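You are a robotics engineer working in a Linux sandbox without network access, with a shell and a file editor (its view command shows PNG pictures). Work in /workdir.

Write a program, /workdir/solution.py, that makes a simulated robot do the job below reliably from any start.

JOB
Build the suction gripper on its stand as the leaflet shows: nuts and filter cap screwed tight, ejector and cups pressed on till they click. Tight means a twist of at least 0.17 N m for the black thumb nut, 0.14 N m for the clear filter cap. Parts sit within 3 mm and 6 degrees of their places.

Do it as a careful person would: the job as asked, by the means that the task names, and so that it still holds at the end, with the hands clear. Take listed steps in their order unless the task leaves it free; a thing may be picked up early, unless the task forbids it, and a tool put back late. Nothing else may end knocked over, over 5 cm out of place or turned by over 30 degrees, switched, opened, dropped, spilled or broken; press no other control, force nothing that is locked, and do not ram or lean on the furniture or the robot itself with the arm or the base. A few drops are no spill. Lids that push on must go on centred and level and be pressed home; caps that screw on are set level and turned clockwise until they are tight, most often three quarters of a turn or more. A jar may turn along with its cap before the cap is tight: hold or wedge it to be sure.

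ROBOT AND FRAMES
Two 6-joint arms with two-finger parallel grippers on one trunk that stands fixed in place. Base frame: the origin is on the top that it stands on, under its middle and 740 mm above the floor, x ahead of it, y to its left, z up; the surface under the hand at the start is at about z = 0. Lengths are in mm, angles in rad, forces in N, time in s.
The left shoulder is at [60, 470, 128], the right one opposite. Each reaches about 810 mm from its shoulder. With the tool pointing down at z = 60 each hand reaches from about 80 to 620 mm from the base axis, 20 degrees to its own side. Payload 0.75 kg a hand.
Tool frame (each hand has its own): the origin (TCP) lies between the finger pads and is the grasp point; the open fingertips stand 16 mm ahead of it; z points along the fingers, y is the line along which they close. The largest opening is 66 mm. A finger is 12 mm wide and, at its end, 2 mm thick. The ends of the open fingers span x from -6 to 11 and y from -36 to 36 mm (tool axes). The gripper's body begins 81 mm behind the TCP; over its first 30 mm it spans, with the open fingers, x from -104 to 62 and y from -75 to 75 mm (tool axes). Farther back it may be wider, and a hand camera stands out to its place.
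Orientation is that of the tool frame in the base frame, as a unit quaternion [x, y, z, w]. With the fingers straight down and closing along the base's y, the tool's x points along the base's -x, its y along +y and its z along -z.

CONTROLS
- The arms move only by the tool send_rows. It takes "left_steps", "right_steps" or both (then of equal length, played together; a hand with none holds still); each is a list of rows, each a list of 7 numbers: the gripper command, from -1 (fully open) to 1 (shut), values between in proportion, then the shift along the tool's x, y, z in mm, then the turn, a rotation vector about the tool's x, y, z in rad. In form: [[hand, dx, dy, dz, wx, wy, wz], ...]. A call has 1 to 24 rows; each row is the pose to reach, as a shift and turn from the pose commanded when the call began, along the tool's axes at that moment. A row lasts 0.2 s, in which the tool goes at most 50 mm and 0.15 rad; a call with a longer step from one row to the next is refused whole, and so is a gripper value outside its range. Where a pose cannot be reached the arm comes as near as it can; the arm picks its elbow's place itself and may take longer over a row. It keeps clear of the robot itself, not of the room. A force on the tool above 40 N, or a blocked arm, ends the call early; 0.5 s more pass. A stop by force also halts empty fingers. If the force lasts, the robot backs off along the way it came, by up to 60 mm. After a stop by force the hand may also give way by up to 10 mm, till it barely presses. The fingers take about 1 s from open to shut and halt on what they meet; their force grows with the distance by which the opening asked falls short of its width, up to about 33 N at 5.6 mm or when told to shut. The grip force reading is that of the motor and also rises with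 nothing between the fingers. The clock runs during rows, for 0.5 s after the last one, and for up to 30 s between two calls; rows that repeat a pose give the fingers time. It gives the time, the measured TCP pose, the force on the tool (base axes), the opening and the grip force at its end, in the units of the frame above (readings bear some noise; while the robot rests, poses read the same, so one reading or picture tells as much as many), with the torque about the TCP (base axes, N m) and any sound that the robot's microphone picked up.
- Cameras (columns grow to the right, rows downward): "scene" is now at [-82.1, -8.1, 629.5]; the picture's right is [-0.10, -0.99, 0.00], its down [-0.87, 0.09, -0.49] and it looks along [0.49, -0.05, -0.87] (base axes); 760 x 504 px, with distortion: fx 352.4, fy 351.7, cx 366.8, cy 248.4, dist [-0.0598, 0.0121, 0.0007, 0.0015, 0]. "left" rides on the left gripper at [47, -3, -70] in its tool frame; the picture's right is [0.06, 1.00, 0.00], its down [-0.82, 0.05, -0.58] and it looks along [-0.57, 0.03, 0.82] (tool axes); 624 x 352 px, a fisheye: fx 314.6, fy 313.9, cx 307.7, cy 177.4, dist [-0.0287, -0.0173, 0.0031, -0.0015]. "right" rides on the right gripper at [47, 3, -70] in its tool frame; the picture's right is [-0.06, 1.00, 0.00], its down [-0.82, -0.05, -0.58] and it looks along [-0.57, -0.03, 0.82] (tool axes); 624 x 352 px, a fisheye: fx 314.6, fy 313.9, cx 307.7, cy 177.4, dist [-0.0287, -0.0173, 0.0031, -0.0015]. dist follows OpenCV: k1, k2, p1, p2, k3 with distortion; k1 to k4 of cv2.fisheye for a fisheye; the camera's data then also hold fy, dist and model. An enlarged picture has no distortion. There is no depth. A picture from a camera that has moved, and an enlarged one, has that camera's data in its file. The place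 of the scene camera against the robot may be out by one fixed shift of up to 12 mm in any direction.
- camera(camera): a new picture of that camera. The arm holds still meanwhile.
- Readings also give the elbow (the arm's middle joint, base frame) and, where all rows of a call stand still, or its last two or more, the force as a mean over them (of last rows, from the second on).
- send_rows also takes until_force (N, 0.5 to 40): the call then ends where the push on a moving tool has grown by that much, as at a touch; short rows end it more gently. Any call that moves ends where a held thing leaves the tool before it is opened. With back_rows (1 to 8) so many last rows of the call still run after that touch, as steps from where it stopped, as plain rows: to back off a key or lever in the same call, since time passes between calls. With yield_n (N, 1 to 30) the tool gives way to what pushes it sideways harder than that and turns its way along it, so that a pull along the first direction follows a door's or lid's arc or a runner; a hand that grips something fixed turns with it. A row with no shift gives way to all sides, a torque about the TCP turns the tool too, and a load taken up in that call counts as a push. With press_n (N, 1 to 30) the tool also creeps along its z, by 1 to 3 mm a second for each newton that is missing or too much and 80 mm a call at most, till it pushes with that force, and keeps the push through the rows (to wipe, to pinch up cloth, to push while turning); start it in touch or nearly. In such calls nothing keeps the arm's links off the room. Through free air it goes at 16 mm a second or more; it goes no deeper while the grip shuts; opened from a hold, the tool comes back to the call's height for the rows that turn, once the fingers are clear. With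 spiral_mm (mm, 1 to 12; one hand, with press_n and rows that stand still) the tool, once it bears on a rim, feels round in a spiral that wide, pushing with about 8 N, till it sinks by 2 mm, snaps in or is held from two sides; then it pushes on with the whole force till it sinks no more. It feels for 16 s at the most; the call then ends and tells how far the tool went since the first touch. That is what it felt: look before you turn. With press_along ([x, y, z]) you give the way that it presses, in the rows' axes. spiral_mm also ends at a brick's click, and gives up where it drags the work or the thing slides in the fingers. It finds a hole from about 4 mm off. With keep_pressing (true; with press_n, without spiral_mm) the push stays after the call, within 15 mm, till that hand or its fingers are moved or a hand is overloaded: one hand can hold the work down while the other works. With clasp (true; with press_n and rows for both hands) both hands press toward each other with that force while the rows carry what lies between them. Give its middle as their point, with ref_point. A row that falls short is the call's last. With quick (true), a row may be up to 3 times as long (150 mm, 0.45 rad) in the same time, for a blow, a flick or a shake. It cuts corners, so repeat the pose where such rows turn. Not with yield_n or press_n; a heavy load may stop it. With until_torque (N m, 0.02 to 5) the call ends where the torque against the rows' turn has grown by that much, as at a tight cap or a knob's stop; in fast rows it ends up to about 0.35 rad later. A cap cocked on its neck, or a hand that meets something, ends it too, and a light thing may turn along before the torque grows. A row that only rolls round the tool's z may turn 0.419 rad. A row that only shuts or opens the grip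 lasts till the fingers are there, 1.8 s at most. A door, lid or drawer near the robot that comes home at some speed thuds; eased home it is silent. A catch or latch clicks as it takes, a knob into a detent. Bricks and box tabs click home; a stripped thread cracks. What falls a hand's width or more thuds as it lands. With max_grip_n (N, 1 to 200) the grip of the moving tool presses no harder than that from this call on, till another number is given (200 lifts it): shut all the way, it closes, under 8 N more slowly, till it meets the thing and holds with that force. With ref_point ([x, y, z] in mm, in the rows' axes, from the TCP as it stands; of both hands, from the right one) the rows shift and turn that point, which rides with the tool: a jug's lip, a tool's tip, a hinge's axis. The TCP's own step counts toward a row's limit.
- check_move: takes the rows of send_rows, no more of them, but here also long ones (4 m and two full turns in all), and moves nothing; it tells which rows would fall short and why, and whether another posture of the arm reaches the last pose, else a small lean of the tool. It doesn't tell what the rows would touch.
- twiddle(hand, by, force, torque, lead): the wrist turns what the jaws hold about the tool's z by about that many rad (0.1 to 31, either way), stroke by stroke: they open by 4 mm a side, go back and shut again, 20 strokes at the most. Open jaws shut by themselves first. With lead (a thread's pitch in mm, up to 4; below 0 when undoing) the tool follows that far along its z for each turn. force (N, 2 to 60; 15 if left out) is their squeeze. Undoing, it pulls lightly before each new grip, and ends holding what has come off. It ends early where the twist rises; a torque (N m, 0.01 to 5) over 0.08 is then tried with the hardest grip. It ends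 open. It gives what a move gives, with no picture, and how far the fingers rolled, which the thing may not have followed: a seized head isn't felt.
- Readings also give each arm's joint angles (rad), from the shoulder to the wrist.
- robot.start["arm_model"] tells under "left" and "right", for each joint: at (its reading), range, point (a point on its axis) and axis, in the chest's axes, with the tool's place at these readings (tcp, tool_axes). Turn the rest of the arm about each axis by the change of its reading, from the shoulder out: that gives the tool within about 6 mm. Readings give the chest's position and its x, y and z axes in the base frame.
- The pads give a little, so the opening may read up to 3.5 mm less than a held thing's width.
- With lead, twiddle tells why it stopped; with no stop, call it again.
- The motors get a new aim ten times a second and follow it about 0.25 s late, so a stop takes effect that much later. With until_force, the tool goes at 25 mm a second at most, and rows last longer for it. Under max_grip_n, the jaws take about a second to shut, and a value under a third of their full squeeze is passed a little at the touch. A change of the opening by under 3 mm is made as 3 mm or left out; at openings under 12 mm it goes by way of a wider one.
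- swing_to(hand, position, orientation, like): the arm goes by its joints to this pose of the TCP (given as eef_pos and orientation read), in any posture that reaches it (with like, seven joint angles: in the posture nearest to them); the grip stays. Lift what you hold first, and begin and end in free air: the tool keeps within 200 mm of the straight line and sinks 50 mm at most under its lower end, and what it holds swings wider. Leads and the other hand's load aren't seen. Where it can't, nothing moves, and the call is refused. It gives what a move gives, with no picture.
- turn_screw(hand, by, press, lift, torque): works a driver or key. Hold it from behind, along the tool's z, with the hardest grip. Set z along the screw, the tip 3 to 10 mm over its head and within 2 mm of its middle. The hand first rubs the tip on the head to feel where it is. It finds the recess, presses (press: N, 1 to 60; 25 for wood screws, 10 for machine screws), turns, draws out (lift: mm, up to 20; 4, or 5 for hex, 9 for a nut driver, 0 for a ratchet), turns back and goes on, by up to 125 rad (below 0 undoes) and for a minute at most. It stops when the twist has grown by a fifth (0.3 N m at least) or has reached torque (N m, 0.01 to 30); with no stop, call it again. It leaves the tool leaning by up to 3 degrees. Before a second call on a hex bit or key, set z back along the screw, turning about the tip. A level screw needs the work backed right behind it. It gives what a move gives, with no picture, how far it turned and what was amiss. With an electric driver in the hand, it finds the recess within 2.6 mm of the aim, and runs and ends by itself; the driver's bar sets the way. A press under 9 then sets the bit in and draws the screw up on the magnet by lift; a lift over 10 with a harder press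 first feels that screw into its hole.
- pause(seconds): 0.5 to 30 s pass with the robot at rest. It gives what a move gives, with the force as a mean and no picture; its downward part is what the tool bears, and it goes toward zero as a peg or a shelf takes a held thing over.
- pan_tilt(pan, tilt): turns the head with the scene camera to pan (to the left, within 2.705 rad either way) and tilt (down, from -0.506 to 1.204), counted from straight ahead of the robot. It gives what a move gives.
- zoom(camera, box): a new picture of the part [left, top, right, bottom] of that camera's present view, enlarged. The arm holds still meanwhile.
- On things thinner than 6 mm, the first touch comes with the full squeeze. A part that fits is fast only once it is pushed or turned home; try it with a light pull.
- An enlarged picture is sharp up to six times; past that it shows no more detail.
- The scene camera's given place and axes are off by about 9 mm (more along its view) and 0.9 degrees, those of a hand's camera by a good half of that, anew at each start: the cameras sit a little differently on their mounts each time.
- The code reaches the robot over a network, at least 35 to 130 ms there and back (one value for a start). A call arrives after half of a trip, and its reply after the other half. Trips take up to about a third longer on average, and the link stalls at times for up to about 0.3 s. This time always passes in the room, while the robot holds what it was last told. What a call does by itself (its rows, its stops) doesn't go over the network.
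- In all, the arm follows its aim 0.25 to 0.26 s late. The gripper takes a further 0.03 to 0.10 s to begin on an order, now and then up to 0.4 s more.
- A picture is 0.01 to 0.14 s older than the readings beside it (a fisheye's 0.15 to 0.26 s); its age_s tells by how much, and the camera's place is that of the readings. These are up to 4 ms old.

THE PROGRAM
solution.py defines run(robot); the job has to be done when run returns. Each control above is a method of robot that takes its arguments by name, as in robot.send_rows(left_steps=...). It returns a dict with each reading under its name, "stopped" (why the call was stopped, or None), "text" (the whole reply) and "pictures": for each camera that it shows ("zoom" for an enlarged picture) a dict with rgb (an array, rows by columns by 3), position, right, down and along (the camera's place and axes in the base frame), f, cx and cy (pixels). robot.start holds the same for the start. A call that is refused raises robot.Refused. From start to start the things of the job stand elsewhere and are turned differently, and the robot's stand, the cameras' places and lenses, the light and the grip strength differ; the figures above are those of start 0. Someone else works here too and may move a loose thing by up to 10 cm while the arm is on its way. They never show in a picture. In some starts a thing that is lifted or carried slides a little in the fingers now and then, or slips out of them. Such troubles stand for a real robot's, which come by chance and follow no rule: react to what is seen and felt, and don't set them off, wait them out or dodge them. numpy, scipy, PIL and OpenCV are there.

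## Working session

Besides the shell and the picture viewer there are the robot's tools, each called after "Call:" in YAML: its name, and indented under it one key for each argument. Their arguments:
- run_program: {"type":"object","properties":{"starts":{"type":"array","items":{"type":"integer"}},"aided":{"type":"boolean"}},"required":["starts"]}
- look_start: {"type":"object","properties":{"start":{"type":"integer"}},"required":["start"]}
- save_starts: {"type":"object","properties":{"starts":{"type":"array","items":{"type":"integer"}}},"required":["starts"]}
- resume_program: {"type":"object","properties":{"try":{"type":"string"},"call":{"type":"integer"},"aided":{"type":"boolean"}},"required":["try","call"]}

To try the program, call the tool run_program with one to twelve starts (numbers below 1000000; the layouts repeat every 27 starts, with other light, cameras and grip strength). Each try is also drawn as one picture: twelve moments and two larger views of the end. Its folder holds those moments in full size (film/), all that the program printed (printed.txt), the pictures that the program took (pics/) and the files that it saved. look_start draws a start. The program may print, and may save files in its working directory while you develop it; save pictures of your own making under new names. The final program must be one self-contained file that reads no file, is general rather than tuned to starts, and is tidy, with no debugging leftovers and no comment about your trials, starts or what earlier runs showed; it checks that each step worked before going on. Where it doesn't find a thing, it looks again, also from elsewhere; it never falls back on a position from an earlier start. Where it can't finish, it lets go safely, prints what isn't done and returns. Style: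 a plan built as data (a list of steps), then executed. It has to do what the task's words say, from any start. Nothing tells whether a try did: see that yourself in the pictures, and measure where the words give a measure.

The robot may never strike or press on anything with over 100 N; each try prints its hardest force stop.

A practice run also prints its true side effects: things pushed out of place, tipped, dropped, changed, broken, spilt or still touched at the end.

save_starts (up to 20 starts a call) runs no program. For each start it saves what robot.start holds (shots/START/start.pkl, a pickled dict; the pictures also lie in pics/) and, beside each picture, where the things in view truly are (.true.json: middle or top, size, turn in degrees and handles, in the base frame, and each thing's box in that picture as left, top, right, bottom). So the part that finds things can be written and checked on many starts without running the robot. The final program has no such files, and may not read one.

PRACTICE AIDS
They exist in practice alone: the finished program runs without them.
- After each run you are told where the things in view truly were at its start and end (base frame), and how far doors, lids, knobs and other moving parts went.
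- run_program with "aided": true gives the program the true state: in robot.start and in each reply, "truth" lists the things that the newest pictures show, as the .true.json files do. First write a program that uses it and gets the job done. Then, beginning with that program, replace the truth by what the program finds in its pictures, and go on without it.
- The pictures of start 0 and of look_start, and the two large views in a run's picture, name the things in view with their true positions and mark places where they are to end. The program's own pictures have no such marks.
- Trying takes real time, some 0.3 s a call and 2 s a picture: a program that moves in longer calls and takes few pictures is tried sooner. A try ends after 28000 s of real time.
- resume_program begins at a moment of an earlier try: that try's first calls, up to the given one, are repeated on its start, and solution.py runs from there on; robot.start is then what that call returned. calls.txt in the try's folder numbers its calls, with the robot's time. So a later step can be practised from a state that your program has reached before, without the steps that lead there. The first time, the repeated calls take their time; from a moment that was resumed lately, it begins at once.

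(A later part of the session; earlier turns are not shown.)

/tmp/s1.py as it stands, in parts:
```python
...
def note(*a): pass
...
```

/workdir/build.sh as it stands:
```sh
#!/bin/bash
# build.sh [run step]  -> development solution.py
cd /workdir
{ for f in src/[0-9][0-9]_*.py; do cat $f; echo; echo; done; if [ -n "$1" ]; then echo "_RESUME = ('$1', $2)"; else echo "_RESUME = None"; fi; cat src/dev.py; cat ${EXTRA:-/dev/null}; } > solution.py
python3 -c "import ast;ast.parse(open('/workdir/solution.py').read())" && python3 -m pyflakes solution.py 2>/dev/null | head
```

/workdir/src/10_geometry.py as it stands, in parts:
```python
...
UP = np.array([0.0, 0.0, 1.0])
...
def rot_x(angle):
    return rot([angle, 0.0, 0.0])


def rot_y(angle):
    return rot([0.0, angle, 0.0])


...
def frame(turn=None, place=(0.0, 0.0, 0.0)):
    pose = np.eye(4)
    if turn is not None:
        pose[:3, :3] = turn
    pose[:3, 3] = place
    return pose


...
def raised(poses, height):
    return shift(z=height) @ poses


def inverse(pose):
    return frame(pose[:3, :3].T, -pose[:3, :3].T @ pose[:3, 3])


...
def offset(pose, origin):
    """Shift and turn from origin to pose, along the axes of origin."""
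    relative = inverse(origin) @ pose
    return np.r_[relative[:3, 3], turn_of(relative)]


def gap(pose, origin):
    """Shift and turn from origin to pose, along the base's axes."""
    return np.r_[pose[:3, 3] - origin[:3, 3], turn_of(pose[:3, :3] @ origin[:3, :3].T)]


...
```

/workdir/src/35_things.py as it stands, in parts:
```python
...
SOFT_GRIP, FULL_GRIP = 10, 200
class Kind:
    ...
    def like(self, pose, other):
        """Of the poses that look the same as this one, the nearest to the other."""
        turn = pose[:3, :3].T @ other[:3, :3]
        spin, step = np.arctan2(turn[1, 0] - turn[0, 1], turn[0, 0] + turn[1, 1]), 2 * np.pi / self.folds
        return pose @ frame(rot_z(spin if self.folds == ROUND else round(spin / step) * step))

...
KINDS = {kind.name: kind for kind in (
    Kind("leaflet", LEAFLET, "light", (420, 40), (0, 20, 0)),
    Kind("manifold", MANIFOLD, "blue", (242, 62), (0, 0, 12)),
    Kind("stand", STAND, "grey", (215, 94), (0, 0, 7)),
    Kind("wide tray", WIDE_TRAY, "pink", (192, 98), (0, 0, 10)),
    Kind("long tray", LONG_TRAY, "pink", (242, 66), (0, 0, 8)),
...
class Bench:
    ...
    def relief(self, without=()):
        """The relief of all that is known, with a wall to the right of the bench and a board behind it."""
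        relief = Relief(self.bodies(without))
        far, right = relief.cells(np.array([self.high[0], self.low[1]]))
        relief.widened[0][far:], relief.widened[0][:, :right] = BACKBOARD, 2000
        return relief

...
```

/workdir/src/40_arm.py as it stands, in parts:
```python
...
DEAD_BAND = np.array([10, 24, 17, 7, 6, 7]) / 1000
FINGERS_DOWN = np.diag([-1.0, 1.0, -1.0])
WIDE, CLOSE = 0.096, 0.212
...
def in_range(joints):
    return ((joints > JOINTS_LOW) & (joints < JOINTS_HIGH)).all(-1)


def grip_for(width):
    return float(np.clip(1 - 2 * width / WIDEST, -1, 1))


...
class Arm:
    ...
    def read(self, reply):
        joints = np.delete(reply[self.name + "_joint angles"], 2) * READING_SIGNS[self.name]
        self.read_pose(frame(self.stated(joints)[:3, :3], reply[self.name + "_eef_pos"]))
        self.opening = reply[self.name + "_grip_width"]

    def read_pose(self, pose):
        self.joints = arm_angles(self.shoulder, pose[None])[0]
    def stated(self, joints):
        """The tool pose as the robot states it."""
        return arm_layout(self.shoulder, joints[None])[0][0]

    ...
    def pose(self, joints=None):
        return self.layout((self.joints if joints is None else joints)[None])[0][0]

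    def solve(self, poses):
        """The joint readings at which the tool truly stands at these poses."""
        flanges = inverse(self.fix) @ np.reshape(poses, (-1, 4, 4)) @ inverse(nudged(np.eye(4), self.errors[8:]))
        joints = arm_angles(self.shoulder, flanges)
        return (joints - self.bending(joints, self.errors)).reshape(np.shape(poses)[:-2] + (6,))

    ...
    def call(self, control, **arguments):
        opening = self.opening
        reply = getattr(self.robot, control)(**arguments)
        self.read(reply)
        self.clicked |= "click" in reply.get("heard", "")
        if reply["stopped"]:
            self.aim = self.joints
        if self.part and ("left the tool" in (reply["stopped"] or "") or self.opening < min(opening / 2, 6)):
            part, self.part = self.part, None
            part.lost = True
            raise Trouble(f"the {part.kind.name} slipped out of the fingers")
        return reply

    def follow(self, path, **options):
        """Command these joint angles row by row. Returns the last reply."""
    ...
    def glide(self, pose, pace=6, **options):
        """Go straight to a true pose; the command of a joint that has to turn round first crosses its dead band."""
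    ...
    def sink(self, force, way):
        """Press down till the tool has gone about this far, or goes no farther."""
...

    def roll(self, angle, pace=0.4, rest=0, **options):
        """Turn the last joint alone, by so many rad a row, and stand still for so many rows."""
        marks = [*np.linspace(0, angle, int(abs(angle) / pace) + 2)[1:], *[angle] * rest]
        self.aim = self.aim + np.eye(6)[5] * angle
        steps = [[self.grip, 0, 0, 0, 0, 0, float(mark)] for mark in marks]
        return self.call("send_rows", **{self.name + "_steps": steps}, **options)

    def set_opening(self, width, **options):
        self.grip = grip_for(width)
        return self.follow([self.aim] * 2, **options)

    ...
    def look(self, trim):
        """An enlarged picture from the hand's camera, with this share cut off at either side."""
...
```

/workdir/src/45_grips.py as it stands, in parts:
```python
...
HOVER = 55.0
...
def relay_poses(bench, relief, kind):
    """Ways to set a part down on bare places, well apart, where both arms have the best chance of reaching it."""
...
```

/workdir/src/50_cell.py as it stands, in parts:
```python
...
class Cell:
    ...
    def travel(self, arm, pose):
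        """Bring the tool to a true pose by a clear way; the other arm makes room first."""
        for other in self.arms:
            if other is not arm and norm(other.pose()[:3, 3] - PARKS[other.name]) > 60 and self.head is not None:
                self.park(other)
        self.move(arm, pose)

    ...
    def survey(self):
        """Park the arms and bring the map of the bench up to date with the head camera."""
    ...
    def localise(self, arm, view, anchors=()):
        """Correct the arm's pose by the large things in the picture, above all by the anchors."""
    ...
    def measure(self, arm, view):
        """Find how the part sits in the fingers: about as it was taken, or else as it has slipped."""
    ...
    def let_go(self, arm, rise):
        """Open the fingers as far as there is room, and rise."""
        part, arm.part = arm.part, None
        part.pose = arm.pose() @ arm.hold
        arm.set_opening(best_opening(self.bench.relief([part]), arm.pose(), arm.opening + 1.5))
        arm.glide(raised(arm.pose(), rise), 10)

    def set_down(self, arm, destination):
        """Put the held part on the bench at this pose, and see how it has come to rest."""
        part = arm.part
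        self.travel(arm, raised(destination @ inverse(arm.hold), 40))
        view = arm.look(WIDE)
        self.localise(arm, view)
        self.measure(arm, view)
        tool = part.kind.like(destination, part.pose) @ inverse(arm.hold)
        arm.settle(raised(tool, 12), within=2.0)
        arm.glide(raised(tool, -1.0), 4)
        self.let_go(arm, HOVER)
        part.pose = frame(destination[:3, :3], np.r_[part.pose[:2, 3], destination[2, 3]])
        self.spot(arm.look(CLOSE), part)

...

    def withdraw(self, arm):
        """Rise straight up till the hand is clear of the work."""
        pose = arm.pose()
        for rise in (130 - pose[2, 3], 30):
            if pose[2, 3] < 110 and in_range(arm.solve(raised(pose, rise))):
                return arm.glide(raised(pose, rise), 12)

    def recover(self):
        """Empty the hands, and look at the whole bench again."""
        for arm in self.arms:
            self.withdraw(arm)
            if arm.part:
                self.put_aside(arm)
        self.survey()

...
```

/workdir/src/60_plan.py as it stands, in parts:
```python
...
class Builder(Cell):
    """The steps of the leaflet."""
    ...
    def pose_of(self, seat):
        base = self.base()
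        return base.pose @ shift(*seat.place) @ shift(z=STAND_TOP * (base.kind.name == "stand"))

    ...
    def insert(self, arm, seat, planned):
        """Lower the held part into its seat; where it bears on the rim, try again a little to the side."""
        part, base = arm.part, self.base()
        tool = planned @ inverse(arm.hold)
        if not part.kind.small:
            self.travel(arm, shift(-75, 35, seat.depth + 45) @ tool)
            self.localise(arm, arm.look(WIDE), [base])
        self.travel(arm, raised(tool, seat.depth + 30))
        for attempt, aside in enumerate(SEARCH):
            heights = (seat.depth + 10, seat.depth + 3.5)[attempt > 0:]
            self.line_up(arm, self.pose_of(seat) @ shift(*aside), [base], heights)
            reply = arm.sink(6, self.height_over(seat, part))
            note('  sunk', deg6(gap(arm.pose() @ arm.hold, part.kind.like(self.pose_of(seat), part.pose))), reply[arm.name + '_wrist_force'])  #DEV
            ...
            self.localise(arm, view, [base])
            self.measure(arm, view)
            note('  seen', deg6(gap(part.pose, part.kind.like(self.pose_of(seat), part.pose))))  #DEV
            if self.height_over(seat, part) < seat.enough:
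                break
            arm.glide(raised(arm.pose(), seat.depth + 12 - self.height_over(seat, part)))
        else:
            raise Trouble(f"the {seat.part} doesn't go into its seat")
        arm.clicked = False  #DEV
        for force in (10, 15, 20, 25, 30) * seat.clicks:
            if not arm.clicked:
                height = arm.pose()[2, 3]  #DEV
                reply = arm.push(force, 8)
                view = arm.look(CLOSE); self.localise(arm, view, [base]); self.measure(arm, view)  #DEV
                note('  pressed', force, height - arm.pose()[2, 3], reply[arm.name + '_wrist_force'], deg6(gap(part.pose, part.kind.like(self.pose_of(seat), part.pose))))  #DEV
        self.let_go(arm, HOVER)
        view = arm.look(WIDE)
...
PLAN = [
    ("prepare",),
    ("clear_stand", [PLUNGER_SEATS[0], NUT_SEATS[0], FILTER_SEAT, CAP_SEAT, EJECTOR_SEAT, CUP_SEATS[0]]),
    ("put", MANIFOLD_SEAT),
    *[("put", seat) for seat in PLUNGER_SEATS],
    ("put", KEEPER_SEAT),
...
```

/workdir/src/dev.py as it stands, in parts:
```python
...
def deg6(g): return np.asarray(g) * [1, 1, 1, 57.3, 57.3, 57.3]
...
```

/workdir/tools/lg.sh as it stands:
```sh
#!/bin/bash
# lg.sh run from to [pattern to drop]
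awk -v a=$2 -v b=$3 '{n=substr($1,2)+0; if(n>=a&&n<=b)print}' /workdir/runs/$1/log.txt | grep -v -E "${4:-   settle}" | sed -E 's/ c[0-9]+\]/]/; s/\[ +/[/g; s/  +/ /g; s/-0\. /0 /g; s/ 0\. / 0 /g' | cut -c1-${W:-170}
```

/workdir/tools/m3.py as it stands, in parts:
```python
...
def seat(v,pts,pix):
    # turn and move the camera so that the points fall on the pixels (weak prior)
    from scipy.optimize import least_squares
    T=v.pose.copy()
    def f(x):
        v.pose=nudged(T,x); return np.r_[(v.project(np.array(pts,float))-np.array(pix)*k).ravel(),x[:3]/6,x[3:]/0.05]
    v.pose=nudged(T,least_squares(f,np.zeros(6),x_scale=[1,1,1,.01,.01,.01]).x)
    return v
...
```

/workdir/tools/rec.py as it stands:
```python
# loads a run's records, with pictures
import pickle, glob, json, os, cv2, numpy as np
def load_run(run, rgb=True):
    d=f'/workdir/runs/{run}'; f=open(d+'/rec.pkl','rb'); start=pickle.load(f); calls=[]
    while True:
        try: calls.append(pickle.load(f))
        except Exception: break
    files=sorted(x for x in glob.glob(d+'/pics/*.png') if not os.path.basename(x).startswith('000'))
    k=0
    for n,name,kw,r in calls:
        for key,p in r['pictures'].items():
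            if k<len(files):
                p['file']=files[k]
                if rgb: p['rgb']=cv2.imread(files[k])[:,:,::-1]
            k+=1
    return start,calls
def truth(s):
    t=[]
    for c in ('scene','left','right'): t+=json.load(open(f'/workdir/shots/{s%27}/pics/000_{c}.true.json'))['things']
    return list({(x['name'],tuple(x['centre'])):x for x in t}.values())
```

View /tmp/a.png

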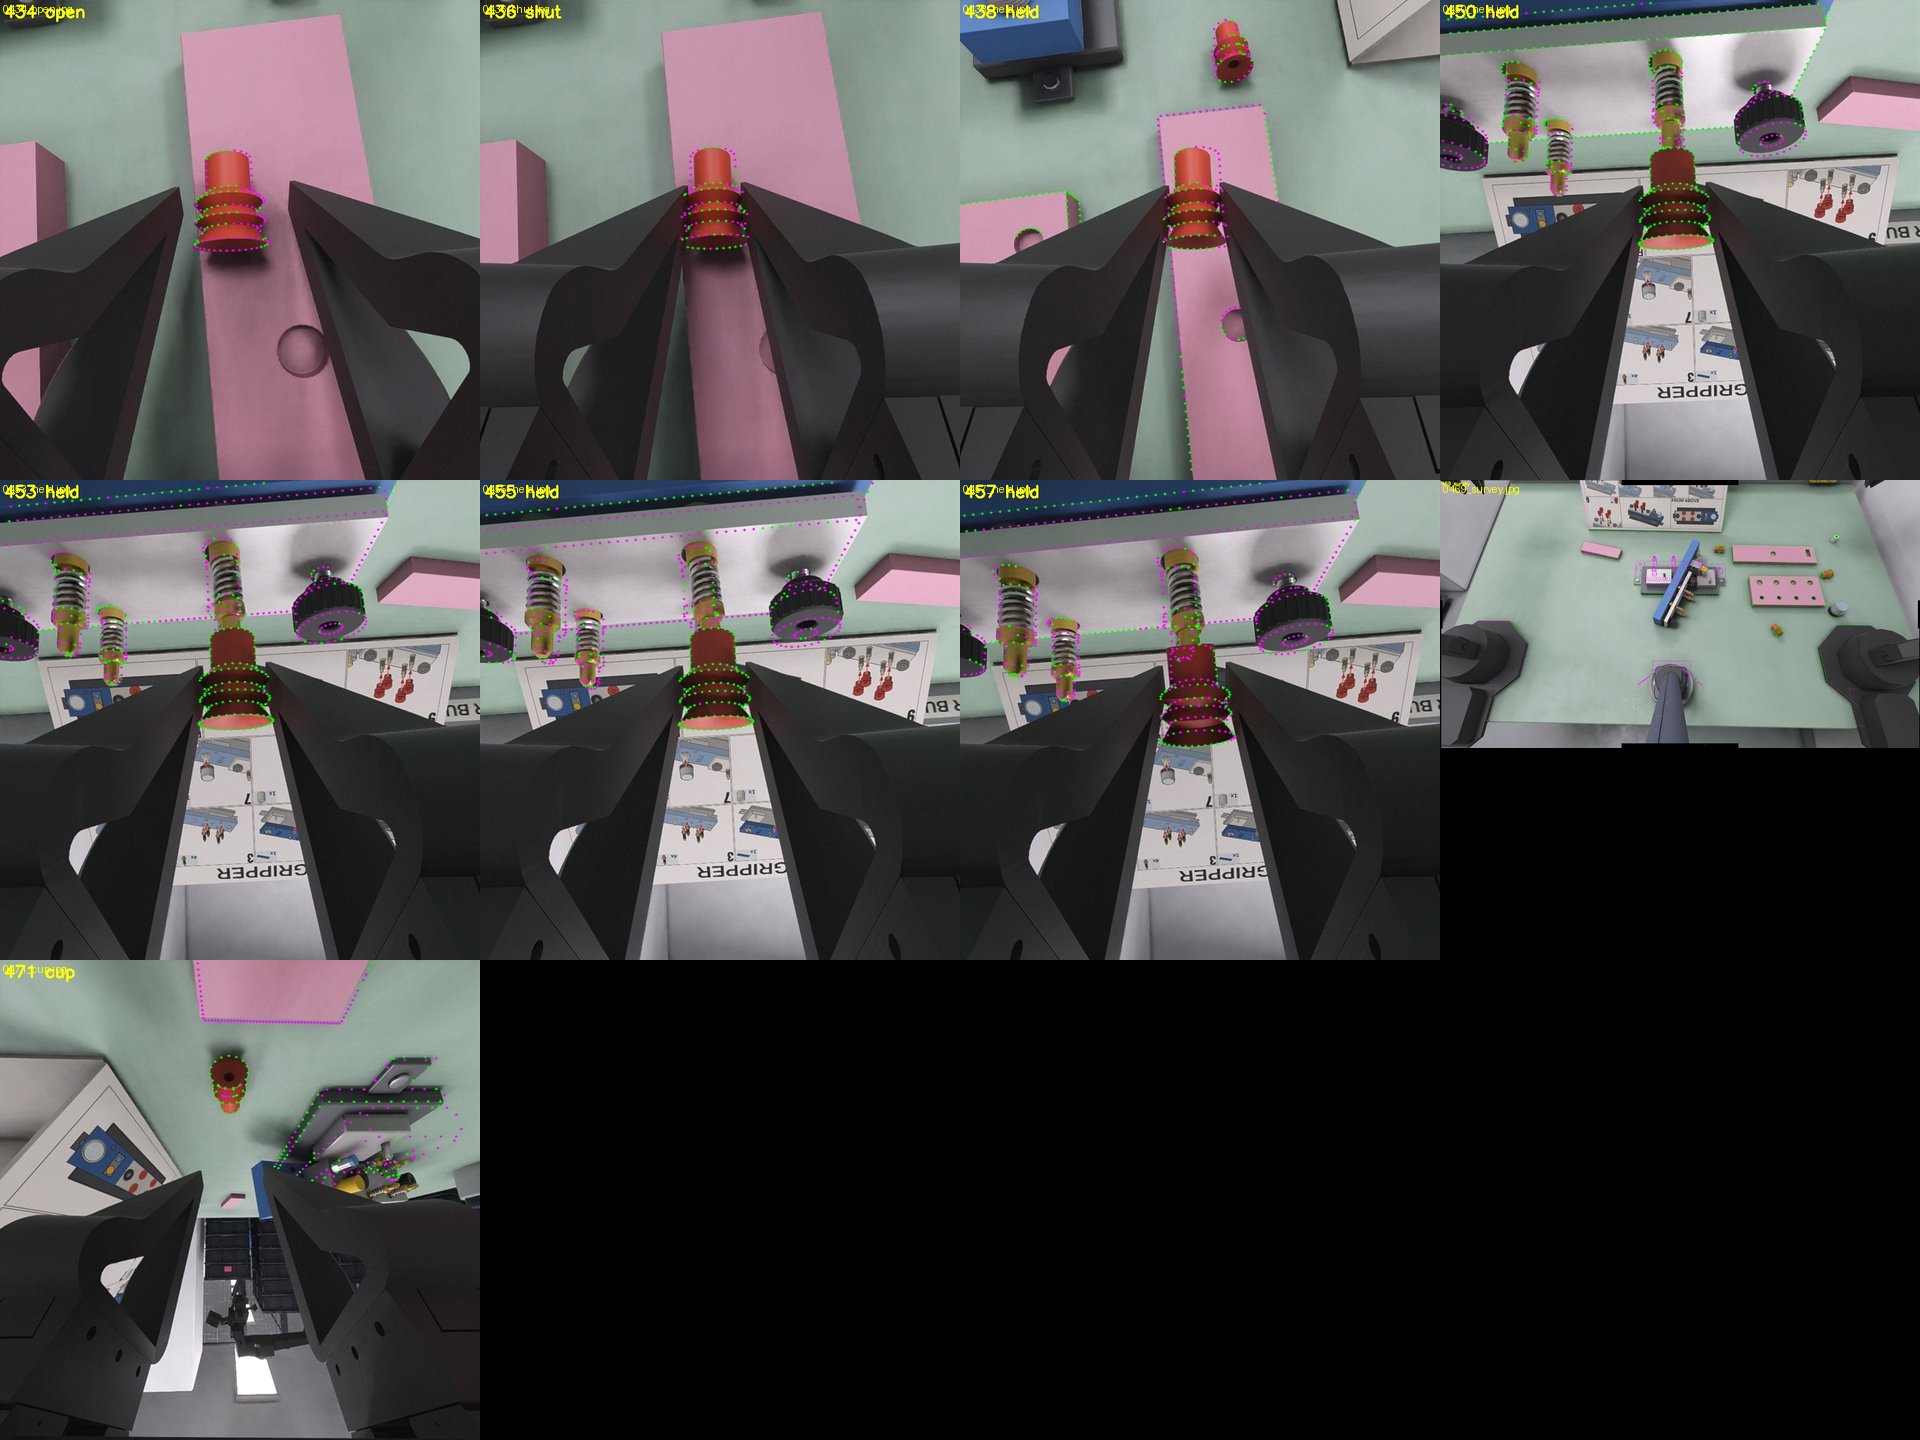

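View /workdir/runs/026_start5/film.png

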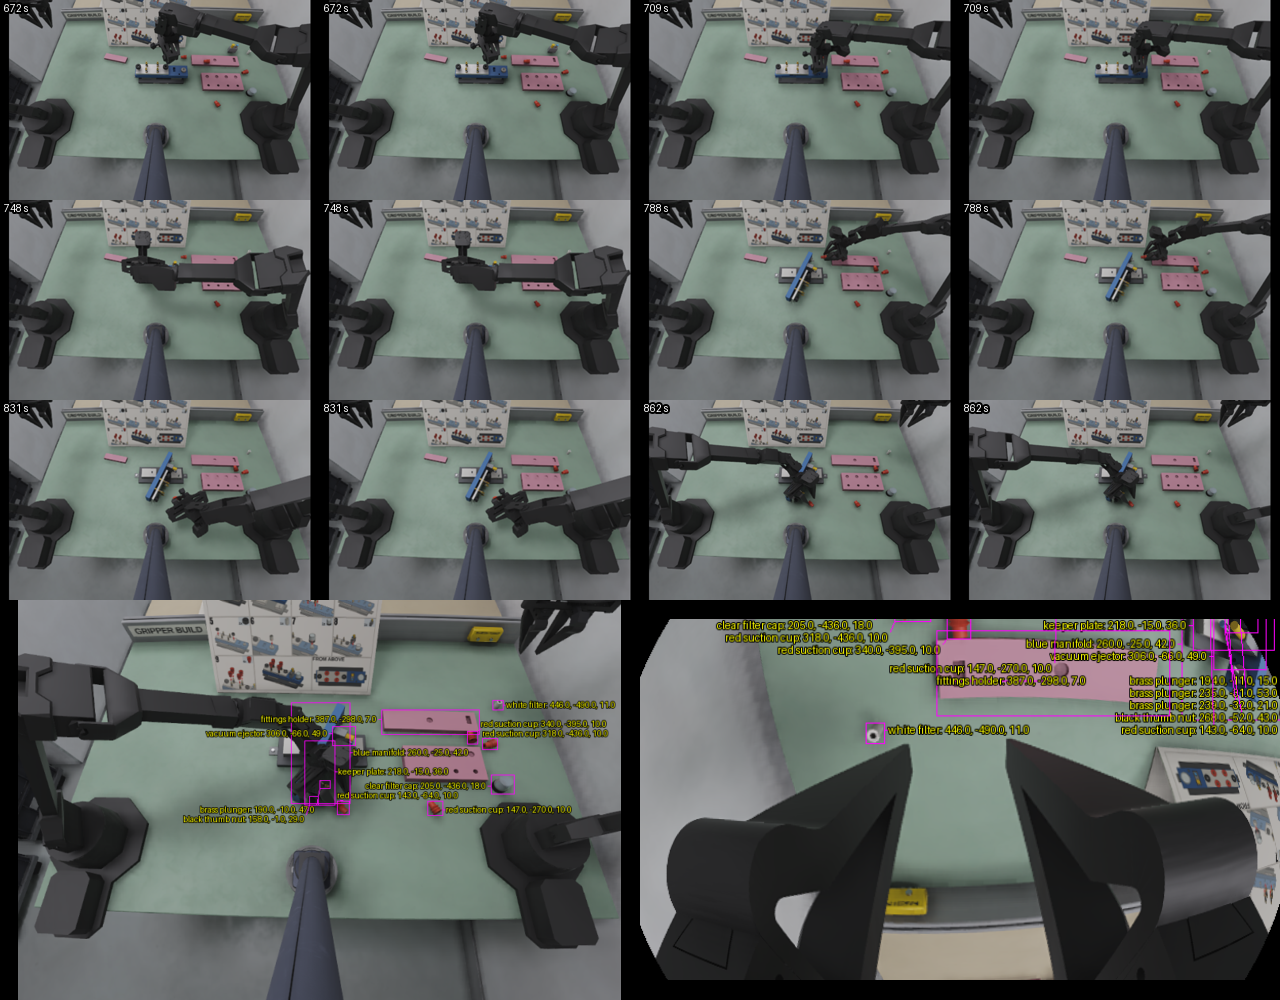

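```bash
cd /workdir && cat > exp/t5.py <<'EOF'
def jac(arm):
    p = arm.stated(arm.joints)
    return np.array([gap(arm.stated(arm.joints + 1e-5 * e), p) / 1e-5 for e in np.eye(6)]).T * np.r_[[1e-3] * 3, 1, 1, 1][:, None]
def raw(arm, aim, n=5):
    rows = list(np.linspace(arm.aim, aim, n + 1)[1:]) + [aim] * 4
    origin = arm.stated(arm.aim)
    r = arm.call('send_rows', **{arm.name + '_steps': [[arm.grip, *offset(arm.stated(q), origin).tolist()] for q in rows]})
    if not r['stopped']: arm.aim = aim
    return r
def _run(robot):
    b = Builder(robot); b.survey(); K = np.array([43, 265, 227, 10.6, 37.1, 10.4])
    arm = b.arms[1]; relief = b.bench.relief()
    spot = relay_poses(b.bench, relief, KINDS['cup'])[0][:3, 3]
    for turn in (np.eye(3), rot_x(0.6), rot_y(-0.5)):
        arm.grip = 1.0
        b.travel(arm, frame(turn @ FINGERS_DOWN, spot + (0, 0, 45)))
        arm.sink(5, 60); arm.aim = arm.joints
        r = arm.call('send_rows', right_steps=[[1, 0, 0, -1, 0, 0, 0], [1, 0, 0, 8, 0, 0, 0]], until_force=0.5); note('contact', r['stopped'], r['right_wrist_force'])
        arm.aim = arm.joints; q0 = arm.joints; p0 = arm.stated(q0); J = jac(arm)
        for F in ((0, 0, -8), (0, 0, -16), (0, 0, -24), (4, 0, -24), (-4, 0, -24), (0, 4, -24), (0, -4, -24), (0, 0, -24), (0, 0, -12), (0, 0, 0)):
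            r = raw(arm, q0 + J.T @ np.r_[F, 0, 0, 0] / K)
            W = np.r_[r['right_wrist_force'], r['right_torque']]
            np.set_printoptions(precision=2)
            note(F, W, 'moved', deg6(gap(arm.stated(arm.joints), p0)).round(1), 'lag', ((arm.aim - arm.joints) * 1000).round(), 'tau', -J.T @ W)
        arm.glide(raised(arm.pose(), 60), 10)
EOF
EXTRA=exp/t5.py ./build.sh; python3 - <<'EOF'
import sys; sys.path.insert(0,'/workdir/tools')
from rec import load_run
s,C=load_run('026_start5',False)
print([(n,r['right_grip_width'],r['right_grip_force']) for n,name,kw,r in C if 434<=n<=460 and 'right_grip_width' in r])
EOF
```

```text
[(435, 16.6, 7.0), (437, 16.1, 7.7), (439, 16.1, 7.9), (440, 16.1, 7.9), (442, 19.8, 11.4), (443, 19.8, 10.7), (445, 19.8, 11.5), (447, 19.8, 11.2), (448, 19.8, 11.2), (449, 19.8, 11.5), (451, 19.8, 11.4), (452, 19.8, 11.6), (454, 19.8, 11.3), (456, 19.8, 11.0), (458, 9.4, 11.7), (459, 9.4, 12.5), (460, 8.8, 9.8)]
```

Call:
run_program:
  starts: [5]

```text
start 5: the program ran to its end; ended at 132 s after 57 calls; force stops 1, the hardest at 42 N; side effects: none; picture: runs/027_start5/film.png
truly, at the start (base frame, mm): blue manifold middle [216.0, 270.0, 23.0], turned 48.0 degrees; keeper plate middle [400.0, 215.0, 16.0], turned -104.0 degrees; white filter middle [446.0, -490.0, 11.0], turned -97.0 degrees; brass plunger middle [358.0, -32.0, 28.0], turned 131.0 degrees; brass plunger middle [556.0, -266.0, 28.0], turned -21.0 degrees; brass plunger middle [310.0, -539.0, 28.0], turned 97.0 degrees; brass plunger middle [119.0, 12.0, 28.0], turned 123.0 degrees; black thumb nut middle [358.0, -100.0, 8.0], turned 97.0 degrees; black thumb nut middle [265.0, -38.0, 20.0], turned 93.0 degrees; clear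 filter cap middle [205.0, -436.0, 18.0], turned 4.0 degrees; vacuum ejector middle [452.0, -397.0, 28.0], turned -6.0 degrees; red suction cup middle [147.0, -270.0, 10.0], turned 26.0 degrees; red suction cup middle [318.0, -436.0, 10.0], turned 108.0 degrees; red suction cup middle [369.0, -248.0, 24.0], turned 85.0 degrees; red suction cup middle [405.0, -138.0, 10.0], turned 91.0 degrees; plunger holder middle [260.0, -310.0, 9.0], turned -90.0 degrees
truly, at the end (base frame, mm): blue manifold middle [216.0, 270.0, 23.0], turned 48.0 degrees; keeper plate middle [400.0, 215.0, 16.0], turned -104.0 degrees; white filter middle [446.0, -490.0, 11.0], turned -97.0 degrees; brass plunger middle [358.0, -32.0, 28.0], turned 131.0 degrees; brass plunger middle [556.0, -266.0, 28.0], turned -21.0 degrees; brass plunger middle [310.0, -539.0, 28.0], turned 97.0 degrees; brass plunger middle [119.0, 12.0, 28.0], turned 123.0 degrees; black thumb nut middle [265.0, -38.0, 20.0], turned 93.0 degrees; clear filter cap middle [205.0, -436.0, 18.0], turned 4.0 degrees; vacuum ejector middle [452.0, -397.0, 28.0], turned -6.0 degrees; red suction cup middle [147.0, -270.0, 10.0], turned 26.0 degrees; red suction cup middle [318.0, -436.0, 10.0], turned 108.0 degrees; red suction cup middle [369.0, -248.0, 24.0], turned 85.0 degrees; red suction cup middle [405.0, -138.0, 10.0], turned 91.0 degrees; plunger holder middle [260.0, -310.0, 9.0], turned -90.0 degrees; keeper rest middle [400.0, 215.0, 6.0], turned -104.0 degrees
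```

```bash
cd /workdir && W=230 tools/lg.sh 027_start5 0 9999 "survey|settle|move|push"
```

```text
[16 28s] STOPPED send_rows stopped in row 2 (right hand): the force on the tool changed by as much as was asked; the commanded pose now lies on the row's line, as far along as the tool got
[16 28s] TEXT send_rows stopped in row 2 (right hand): the force on the tool changed by as much as was asked; the commanded pose now lies on the row's line, as far along as the tool got
[16 28s] contact stopped in row 2 (right hand): the force on the tool changed by as much as was asked; the commanded pose now lies on the row's line, as far along as the tool got [-0.1, 0.6, 1.2]
[31 66s] STOPPED send_rows stopped in row 1 (right hand): the force on the tool changed by as much as was asked; the commanded pose now lies on the row's line, as far along as the tool got
[31 66s] TEXT send_rows stopped in row 1 (right hand): the force on the tool changed by as much as was asked; the commanded pose now lies on the row's line, as far along as the tool got
[31 66s] contact stopped in row 1 (right hand): the force on the tool changed by as much as was asked; the commanded pose now lies on the row's line, as far along as the tool got [-1.0, -3.1, 3.6]
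[46 106s] STOPPED send_rows stopped in row 2 (right hand): the force on the tool changed by as much as was asked; the commanded pose now lies on the row's line, as far along as the tool got
[46 106s] TEXT send_rows stopped in row 2 (right hand): the force on the tool changed by as much as was asked; the commanded pose now lies on the row's line, as far along as the tool got
[46 106s] contact stopped in row 2 (right hand): the force on the tool changed by as much as was asked; the commanded pose now lies on the row's line, as far along as the tool got [0.5, -0.2, 0.3]
[51 117s] STOPPED send_rows stopped in row 7 (right hand): the force on the tool passed its limit at 42 N (the readings are from after the stop); the commanded pose is now the measured one
[51 117s] TEXT send_rows stops so far: 1, the hardest at 42 N / stopped in row 7 (right hand): the force on the tool passed its limit at 42 N (the readings are from after the stop); the commanded pose is now the measured one
[52 120s] TEXT send_rows stops so far: 1, the hardest at 42 N
[53 122s] TEXT send_rows stops so far: 1, the hardest at 42 N
[54 124s] TEXT send_rows stops so far: 1, the hardest at 42 N
[55 127s] TEXT send_rows stops so far: 1, the hardest at 42 N
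[56 129s] TEXT send_rows stops so far: 1, the hardest at 42 N
[57 132s] TEXT send_rows stops so far: 1, the hardest at 42 N
```

```bash
cd /workdir && grep moved runs/027_start5/log.txt | sed -E 's/ c[0-9]+\]/]/; s/\[ +/[/g; s/  +/ /g' | cut -c1-230
```

```text
[17 30s] (0, 0, -8) [-0.7 1.7 8.2 -0.03 0.1 -0.02] moved [-0.1 -1. 0.2 -0.4 0.2 -0.1] lag [1. 11. 11. -0. -8. 1.] tau [-0.43 3.42 2.5 -0.24 0.25 -0.02]
[18 32s] (0, 0, -16) [-0.1 2. 14.2 0.07 0.08 0.01] moved [-0. -1. 0.2 -0.4 0.4 -0. ] lag [3. 23. 20. -3. -10. 6.] tau [-0.26 6. 4.23 -0.13 0.44 0.01]
[19 35s] (0, 0, -24) [1.5 3.1 20.6 0.03 0.2 0. ] moved [0.1 -1.1 0.2 -0.3 0.4 -0. ] lag [3. 37. 27. -1. -7. 6.] tau [0.27 8.68 6.28 -0. 0.66 -0. ]
[20 37s] (4, 0, -24) [-9.1 3.9 23.4 0.05 0.46 -0.11] moved [-0.1 -0.6 0.4 -0.5 -0.6 0.9] lag [-42. 35. 27. -40. -13. 1.] tau [-3.84 9.55 6.22 -1.97 0.26 -0.11]
[21 40s] (-4, 0, -24) [11.8 2.3 21. -0.02 -0.3 0.06] moved [0.3 -1.4 0. 0. 1.2 -1.6] lag [48. 38. 26. 38. 1. 0.] tau [4.31 9.12 7.12 2.09 1.07 0.06]
[22 42s] (0, 4, -24) [0.4 -4.7 24.1 -0.12 -0.01 -0.11] moved [0.1 -1.2 0.1 -0. 1. -1.2] lag [19. 35. 19. -2. -26. 1.] tau [0.75 9.11 4.11 0.27 -1. -0.11]
[23 44s] (0, -4, -24) [1.1 10.4 16.2 0.32 0.14 -0.12] moved [0.1 -1. 0.2 -0.2 0.1 -0.3] lag [-8. 39. 32. -12. 17. -2.] tau [-0.52 7.99 8.11 -0.44 2.35 -0.12]
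[24 47s] (0, 0, -24) [0.6 2.9 23.5 0.04 0.19 -0.01] moved [0.1 -1. 0.2 -0.2 0.5 -0.2] lag [4. 36. 27. -4. -7. 6.] tau [-0.05 9.81 6.84 -0.13 0.59 -0.01]
[25 49s] (0, 0, -12) [-0.8 1. 9.8 0.12 0.09 -0.04] moved [0. -1. 0.2 -0.5 0.5 -0.3] lag [3. 16. 18. -5. -12. 2.] tau [-0.38 4.14 2.78 -0.26 0.25 -0.04]
[26 52s] (0, 0, 0) [-0.7 0.2 1. -0.02 0.03 0.02] moved [-0. -1. 0.2 -0.4 0.3 -0.2] lag [2. -1. 3. -4. -10. 1.] tau [-0.31 0.38 0.22 -0.12 -0.02 0.02]
[32 68s] (0, 0, -8) [0.9 1.9 4.7 0.11 0.04 -0.05] moved [0.5 -0. -0.1 -0.2 -0.3 0.4] lag [1. 11. 13. 7. 2. -15.] tau [0.21 2.22 2.3 -0.26 0.3 -0.06]
[33 71s] (0, 0, -16) [2.4 4.5 10.4 0.16 0.01 -0.12] moved [0.6 0. -0.1 -0.3 -0.8 1.2] lag [1. 23. 24. -2. 3. -7.] tau [0.61 4.91 5.2 -0.52 0.8 -0.1 ]
[34 73s] (0, 0, -24) [1.2 5.6 18.1 0.27 0.13 -0.06] moved [0.7 -0. -0.1 -0.3 -1.2 1.8] lag [2. 35. 36. -13. 4. -0.] tau [-0.03 8.14 7.76 -0.79 0.58 -0.12]
[35 76s] (4, 0, -24) [-6.2 2.7 21. 0.21 0.24 0.05] moved [0.6 0.3 0. -0.1 -1.4 1.8] lag [-36. 35. 32. -34. -12. 19.] tau [-2.74 8.61 6.42 -0.77 -1.06 -0.1 ]
[36 78s] (-4, 0, -24) [9.6 6.4 14.9 0.25 -0.02 -0.27] moved [0.6 -0.5 -0.2 -0.2 -1. 1.6] lag [40. 37. 35. -27. 25. 11.] tau [3.39 7.3 8.3 -0.77 2.45 -0.21]
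[37 80s] (0, 4, -24) [1.4 0.8 20.1 0.15 0.12 0.04] moved [0.4 -0.3 -0.1 -0.1 -0.9 1.6] lag [12. 34. 26. -27. 3. 20.] tau [0.43 8.32 6.45 -0.56 0.49 -0.04]
[38 83s] (0, -4, -24) [1.6 10.9 17.1 0.26 0.15 -0.03] moved [0.5 -0.2 0. -0.2 -1.5 2.1] lag [-8. 38. 39. -45. 10. 25.] tau [-0.43 8.31 9.51 -0.93 0.72 -0.11]
[39 85s] (0, 0, -24) [1.7 9.2 16.1 0.29 0.12 -0.13] moved [0.4 -0.3 -0.1 -0.3 -1.3 1.8] lag [0. 36. 34. -14. 8. -0.] tau [-0.12 7.77 8.63 -0.92 0.78 -0.18]
[40 88s] (0, 0, -12) [-0.2 -2.5 13.7 0.07 0.18 -0.04] moved [0.3 -0.3 -0.1 -0.2 -0.7 1.2] lag [2. 18. 17. -8. 1. 8.] tau [0.21 5.23 3.03 -0.39 -0.01 -0.14]
[41 90s] (0, 0, 0) [-0.9 1.4 -1.4 0.02 0.03 0.02] moved [0.6 0.6 0.5 0.3 -0.1 0. ] lag [1. 0. -0. -24. 2. 26.] tau [-0.51 -0.44 0.01 -0.03 -0.2 -0. ]
[47 108s] (0, 0, -8) [3.1 1.2 11.5 -0.04 -0.08 0. ] moved [0.4 -0.5 -0.2 0.6 1.3 -1.5] lag [11. 16. 10. 29. -2. -0.] tau [1.1 4.61 3.06 1.4 -0.46 0.02]
[48 110s] (0, 0, -16) [7.6 2.8 20.1 0.07 -0.13 0.14] moved [0.6 -0.7 -0.5 1.4 2.9 -3.4] lag [25. 31. 22. 50. -3. -0.] tau [2.56 8.27 5.76 2.85 -0.64 0.09]
[49 113s] (0, 0, -24) [11.2 3.7 29.7 0.07 -0.18 0.05] moved [1.4 -1.3 -0.8 2.3 4.9 -5.7] lag [42. 48. 33. 65. -2. 0.] tau [3.98 12.14 8.31 4.08 -1.11 0.01]
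[50 115s] (4, 0, -24) [-0.1 2.5 27.4 0.08 0.12 -0.07] moved [1.3 -1.1 -0.6 2.3 4.5 -5.5] lag [2. 47. 32. 24. 4. -6.] tau [-0.22 11.11 7.33 2.03 -0.42 -0.1 ]
[51 117s] (-4, 0, -24) [0.1 0.5 -0.1 -0.01 0.03 0.01] moved [1.3 -0.8 0.1 2.9 5.5 -6.6] lag [0. 0. 0. 0. 0. 0.] tau [-0.02 0.01 0.15 0.02 0.1 0.01]
[52 120s] (0, 4, -24) [8.1 -3.4 31.1 -0.01 -0.01 -0.06] moved [0.7 -1. -0.8 2.7 5. -5.7] lag [51. 48. 23. 41. -16. -5.] tau [3.57 11.84 5.94 3.13 -2.31 -0.05]
[53 122s] (0, -4, -24) [12.8 11.7 27.8 0.31 -0.21 0.06] moved [0.9 -1.5 -0.8 2.8 5.7 -6.7] lag [38. 52. 40. 71. 20. -4.] tau [3.81 12.51 11.07 4.67 0.51 -0.1 ]
[54 124s] (0, 0, -24) [10. 3.8 27.9 0.14 -0.03 -0.07] moved [1. -1.6 -1. 2.7 5.6 -6.8] lag [47. 49. 35. 48. -2. -4.] tau [3.62 11.52 8. 3.6 -0.89 -0.13]
[55 127s] (0, 0, -12) [5. 3. 13.2 0.02 -0.01 -0.07] moved [-0.1 -0.5 -0.3 1.4 2.9 -3.3] lag [23. 25. 18. 23. 0. -0.] tau [1.74 5.53 4.18 1.79 -0.27 -0.07]
[56 129s] (0, 0, 0) [0.8 -0.4 0.3 0. -0.01 -0.02] moved [1.5 -0. 1.4 0.1 0. -0.3] lag [4. 3. 1. -2. -1. 1.] tau [0.37 0.07 -0.08 0.1 -0.15 -0.02]
```

```bash
cd /workdir && cat > tools/ed.py <<'EOF'
def sub(f,a,b,n=1):
    import glob
    f=glob.glob('/workdir/src/%s*.py'%f)[0]
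    s=open(f).read(); assert a in s,(f,a); open(f,'w').write(s.replace(a,b,n))
def between(f,a,b,new):
    import glob
    f=glob.glob('/workdir/src/%s*.py'%f)[0]
    s=open(f).read(); i=s.index(a); j=s.index(b,i) if b else len(s); open(f,'w').write(s[:i]+new+s[j:])
EOF
python3 - <<'EOF'
exec(open('/workdir/tools/ed.py').read())
sub('40','FINGERS_DOWN =','JOINT_STIFFNESS = np.array([88, 245, 235, 57, 78, 10])\nFINGERS_DOWN =')
sub('40','''        self.opening = reply[self.name + "_grip_width"]
''','''        self.opening = reply[self.name + "_grip_width"]
        self.wrench = np.r_[reply[self.name + "_wrist_force"], reply[self.name + "_torque"]]
''')
sub('40','''"click" in reply.get("heard", "")''','''any(sound in reply.get("heard", "") for sound in ("click", "snap"))''')
sub('40','''    def roll(self''','''    def press(self, force):
        """Lead the command of each joint on, till the tool bears straight down with this force and no other."""
        pose = self.pose()
        slopes = np.array([gap(self.pose(self.joints + 1e-5 * row), pose) / 1e-5 for row in np.eye(6)])
        lead = slopes @ np.r_[(self.wrench[:3] - force * UP) / 1000, self.wrench[3:]] / JOINT_STIFFNESS
        self.follow([self.aim + share * lead for share in (0.3, 0.6, 0.8, 1, 1, 1, 1)])
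        note('   press', force, self.wrench[:3], deg6(gap(self.pose(), pose)), self.opening)  #DEV

    def roll(self''')
between('60','        arm.clicked = False  #DEV','        self.let_go(arm, HOVER)','''        if seat.clicks or seat.part == 'filter':  #DEV
            arm.set_opening(0, max_grip_n=FULL_GRIP)
            arm.call('pause', seconds=0.5)
            for force in (8, 12, 16, 20, 24, 28):
                if arm.clicked: break
                arm.press(force)
                view = arm.look(CLOSE); self.localise(arm, view, [base]); self.measure(arm, view)  #DEV
                note('  pressed', deg6(gap(part.pose, part.kind.like(self.pose_of(seat), part.pose))))  #DEV
            arm.press(0)
''')
sub('60','''        tool = planned @ inverse(arm.hold)
''','''        tool, arm.clicked = planned @ inverse(arm.hold), False
''')
between('50','    def withdraw(self','    def recover','''    def withdraw(self, arm):
        """Rise straight up till the hand is clear of the work; empty fingers open a little first."""
        if arm.pose()[2, 3] < 130:
            if not arm.part and arm.grip > grip_for(arm.opening - 3):
                arm.set_opening(arm.opening + 12)
            pose = arm.pose()
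            rises = [rise for rise in (155 - pose[2, 3], 45, 25) if in_range(arm.solve(raised(pose, rise)))]
            if rises:
                arm.glide(raised(pose, rises[0]), 12)

''')
EOF
cat > exp/t4.py <<'EOF'
PLAN[10:] = PLAN[12:13] + PLAN[16:]
EOF
EXTRA=exp/t4.py ./build.sh 020_start5 10
```

```text
(no output)
```

Call:
resume_program:
  try: "020_start5"
  call: 395

```text
start 5: the program ran to its end; ended at 1409 s after 458 calls; force stops 0; side effects: none; picture: runs/028_start5/film.png
truly, at the start (base frame, mm): blue manifold middle [216.0, 270.0, 23.0], turned 48.0 degrees; keeper plate middle [400.0, 215.0, 16.0], turned -104.0 degrees; white filter middle [446.0, -490.0, 11.0], turned -97.0 degrees; brass plunger middle [358.0, -32.0, 28.0], turned 131.0 degrees; brass plunger middle [556.0, -266.0, 28.0], turned -21.0 degrees; brass plunger middle [310.0, -539.0, 28.0], turned 97.0 degrees; brass plunger middle [119.0, 12.0, 28.0], turned 123.0 degrees; black thumb nut middle [358.0, -100.0, 8.0], turned 97.0 degrees; black thumb nut middle [265.0, -38.0, 20.0], turned 93.0 degrees; clear filter cap middle [205.0, -436.0, 18.0], turned 4.0 degrees; vacuum ejector middle [452.0, -397.0, 28.0], turned -6.0 degrees; red suction cup middle [147.0, -270.0, 10.0], turned 26.0 degrees; red suction cup middle [318.0, -436.0, 10.0], turned 108.0 degrees; red suction cup middle [369.0, -248.0, 24.0], turned 85.0 degrees; red suction cup middle [405.0, -138.0, 10.0], turned 91.0 degrees; plunger holder middle [260.0, -310.0, 9.0], turned -90.0 degrees
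truly, at the end (base frame, mm): blue manifold middle [295.0, -21.0, 51.0], turned -90.0 degrees; keeper plate middle [296.0, 21.0, 55.0], turned 90.0 degrees; white filter middle [295.0, -122.0, 67.0], turned 174.0 degrees; brass plunger middle [280.0, 47.0, 64.0], turned 146.0 degrees; brass plunger middle [312.0, -3.0, 64.0], turned -12.0 degrees; brass plunger middle [280.0, -3.0, 64.0], turned -147.0 degrees; brass plunger middle [312.0, 47.0, 64.0], turned 140.0 degrees; black thumb nut middle [295.0, -39.0, 72.0], turned -94.0 degrees; black thumb nut middle [296.0, 83.0, 72.0], turned 140.0 degrees; clear filter cap middle [205.0, -436.0, 18.0], turned 4.0 degrees; red suction cup middle [280.0, -3.0, 96.0], turned 69.0 degrees; red suction cup middle [312.0, 47.0, 95.0], turned 24.0 degrees; red suction cup middle [280.0, 47.0, 95.0], turned 179.0 degrees; red suction cup middle [311.0, -3.0, 96.0], turned 23.0 degrees; leaflet middle [577.0, 56.0, 133.0], turned -91.0 degrees; keeper rest middle [399.0, 216.0, 6.0], turned -104.0 degrees
put: the cup isn't where it was
put: the cup slipped out of the fingers
put: the cup isn't seen in the fingers
```

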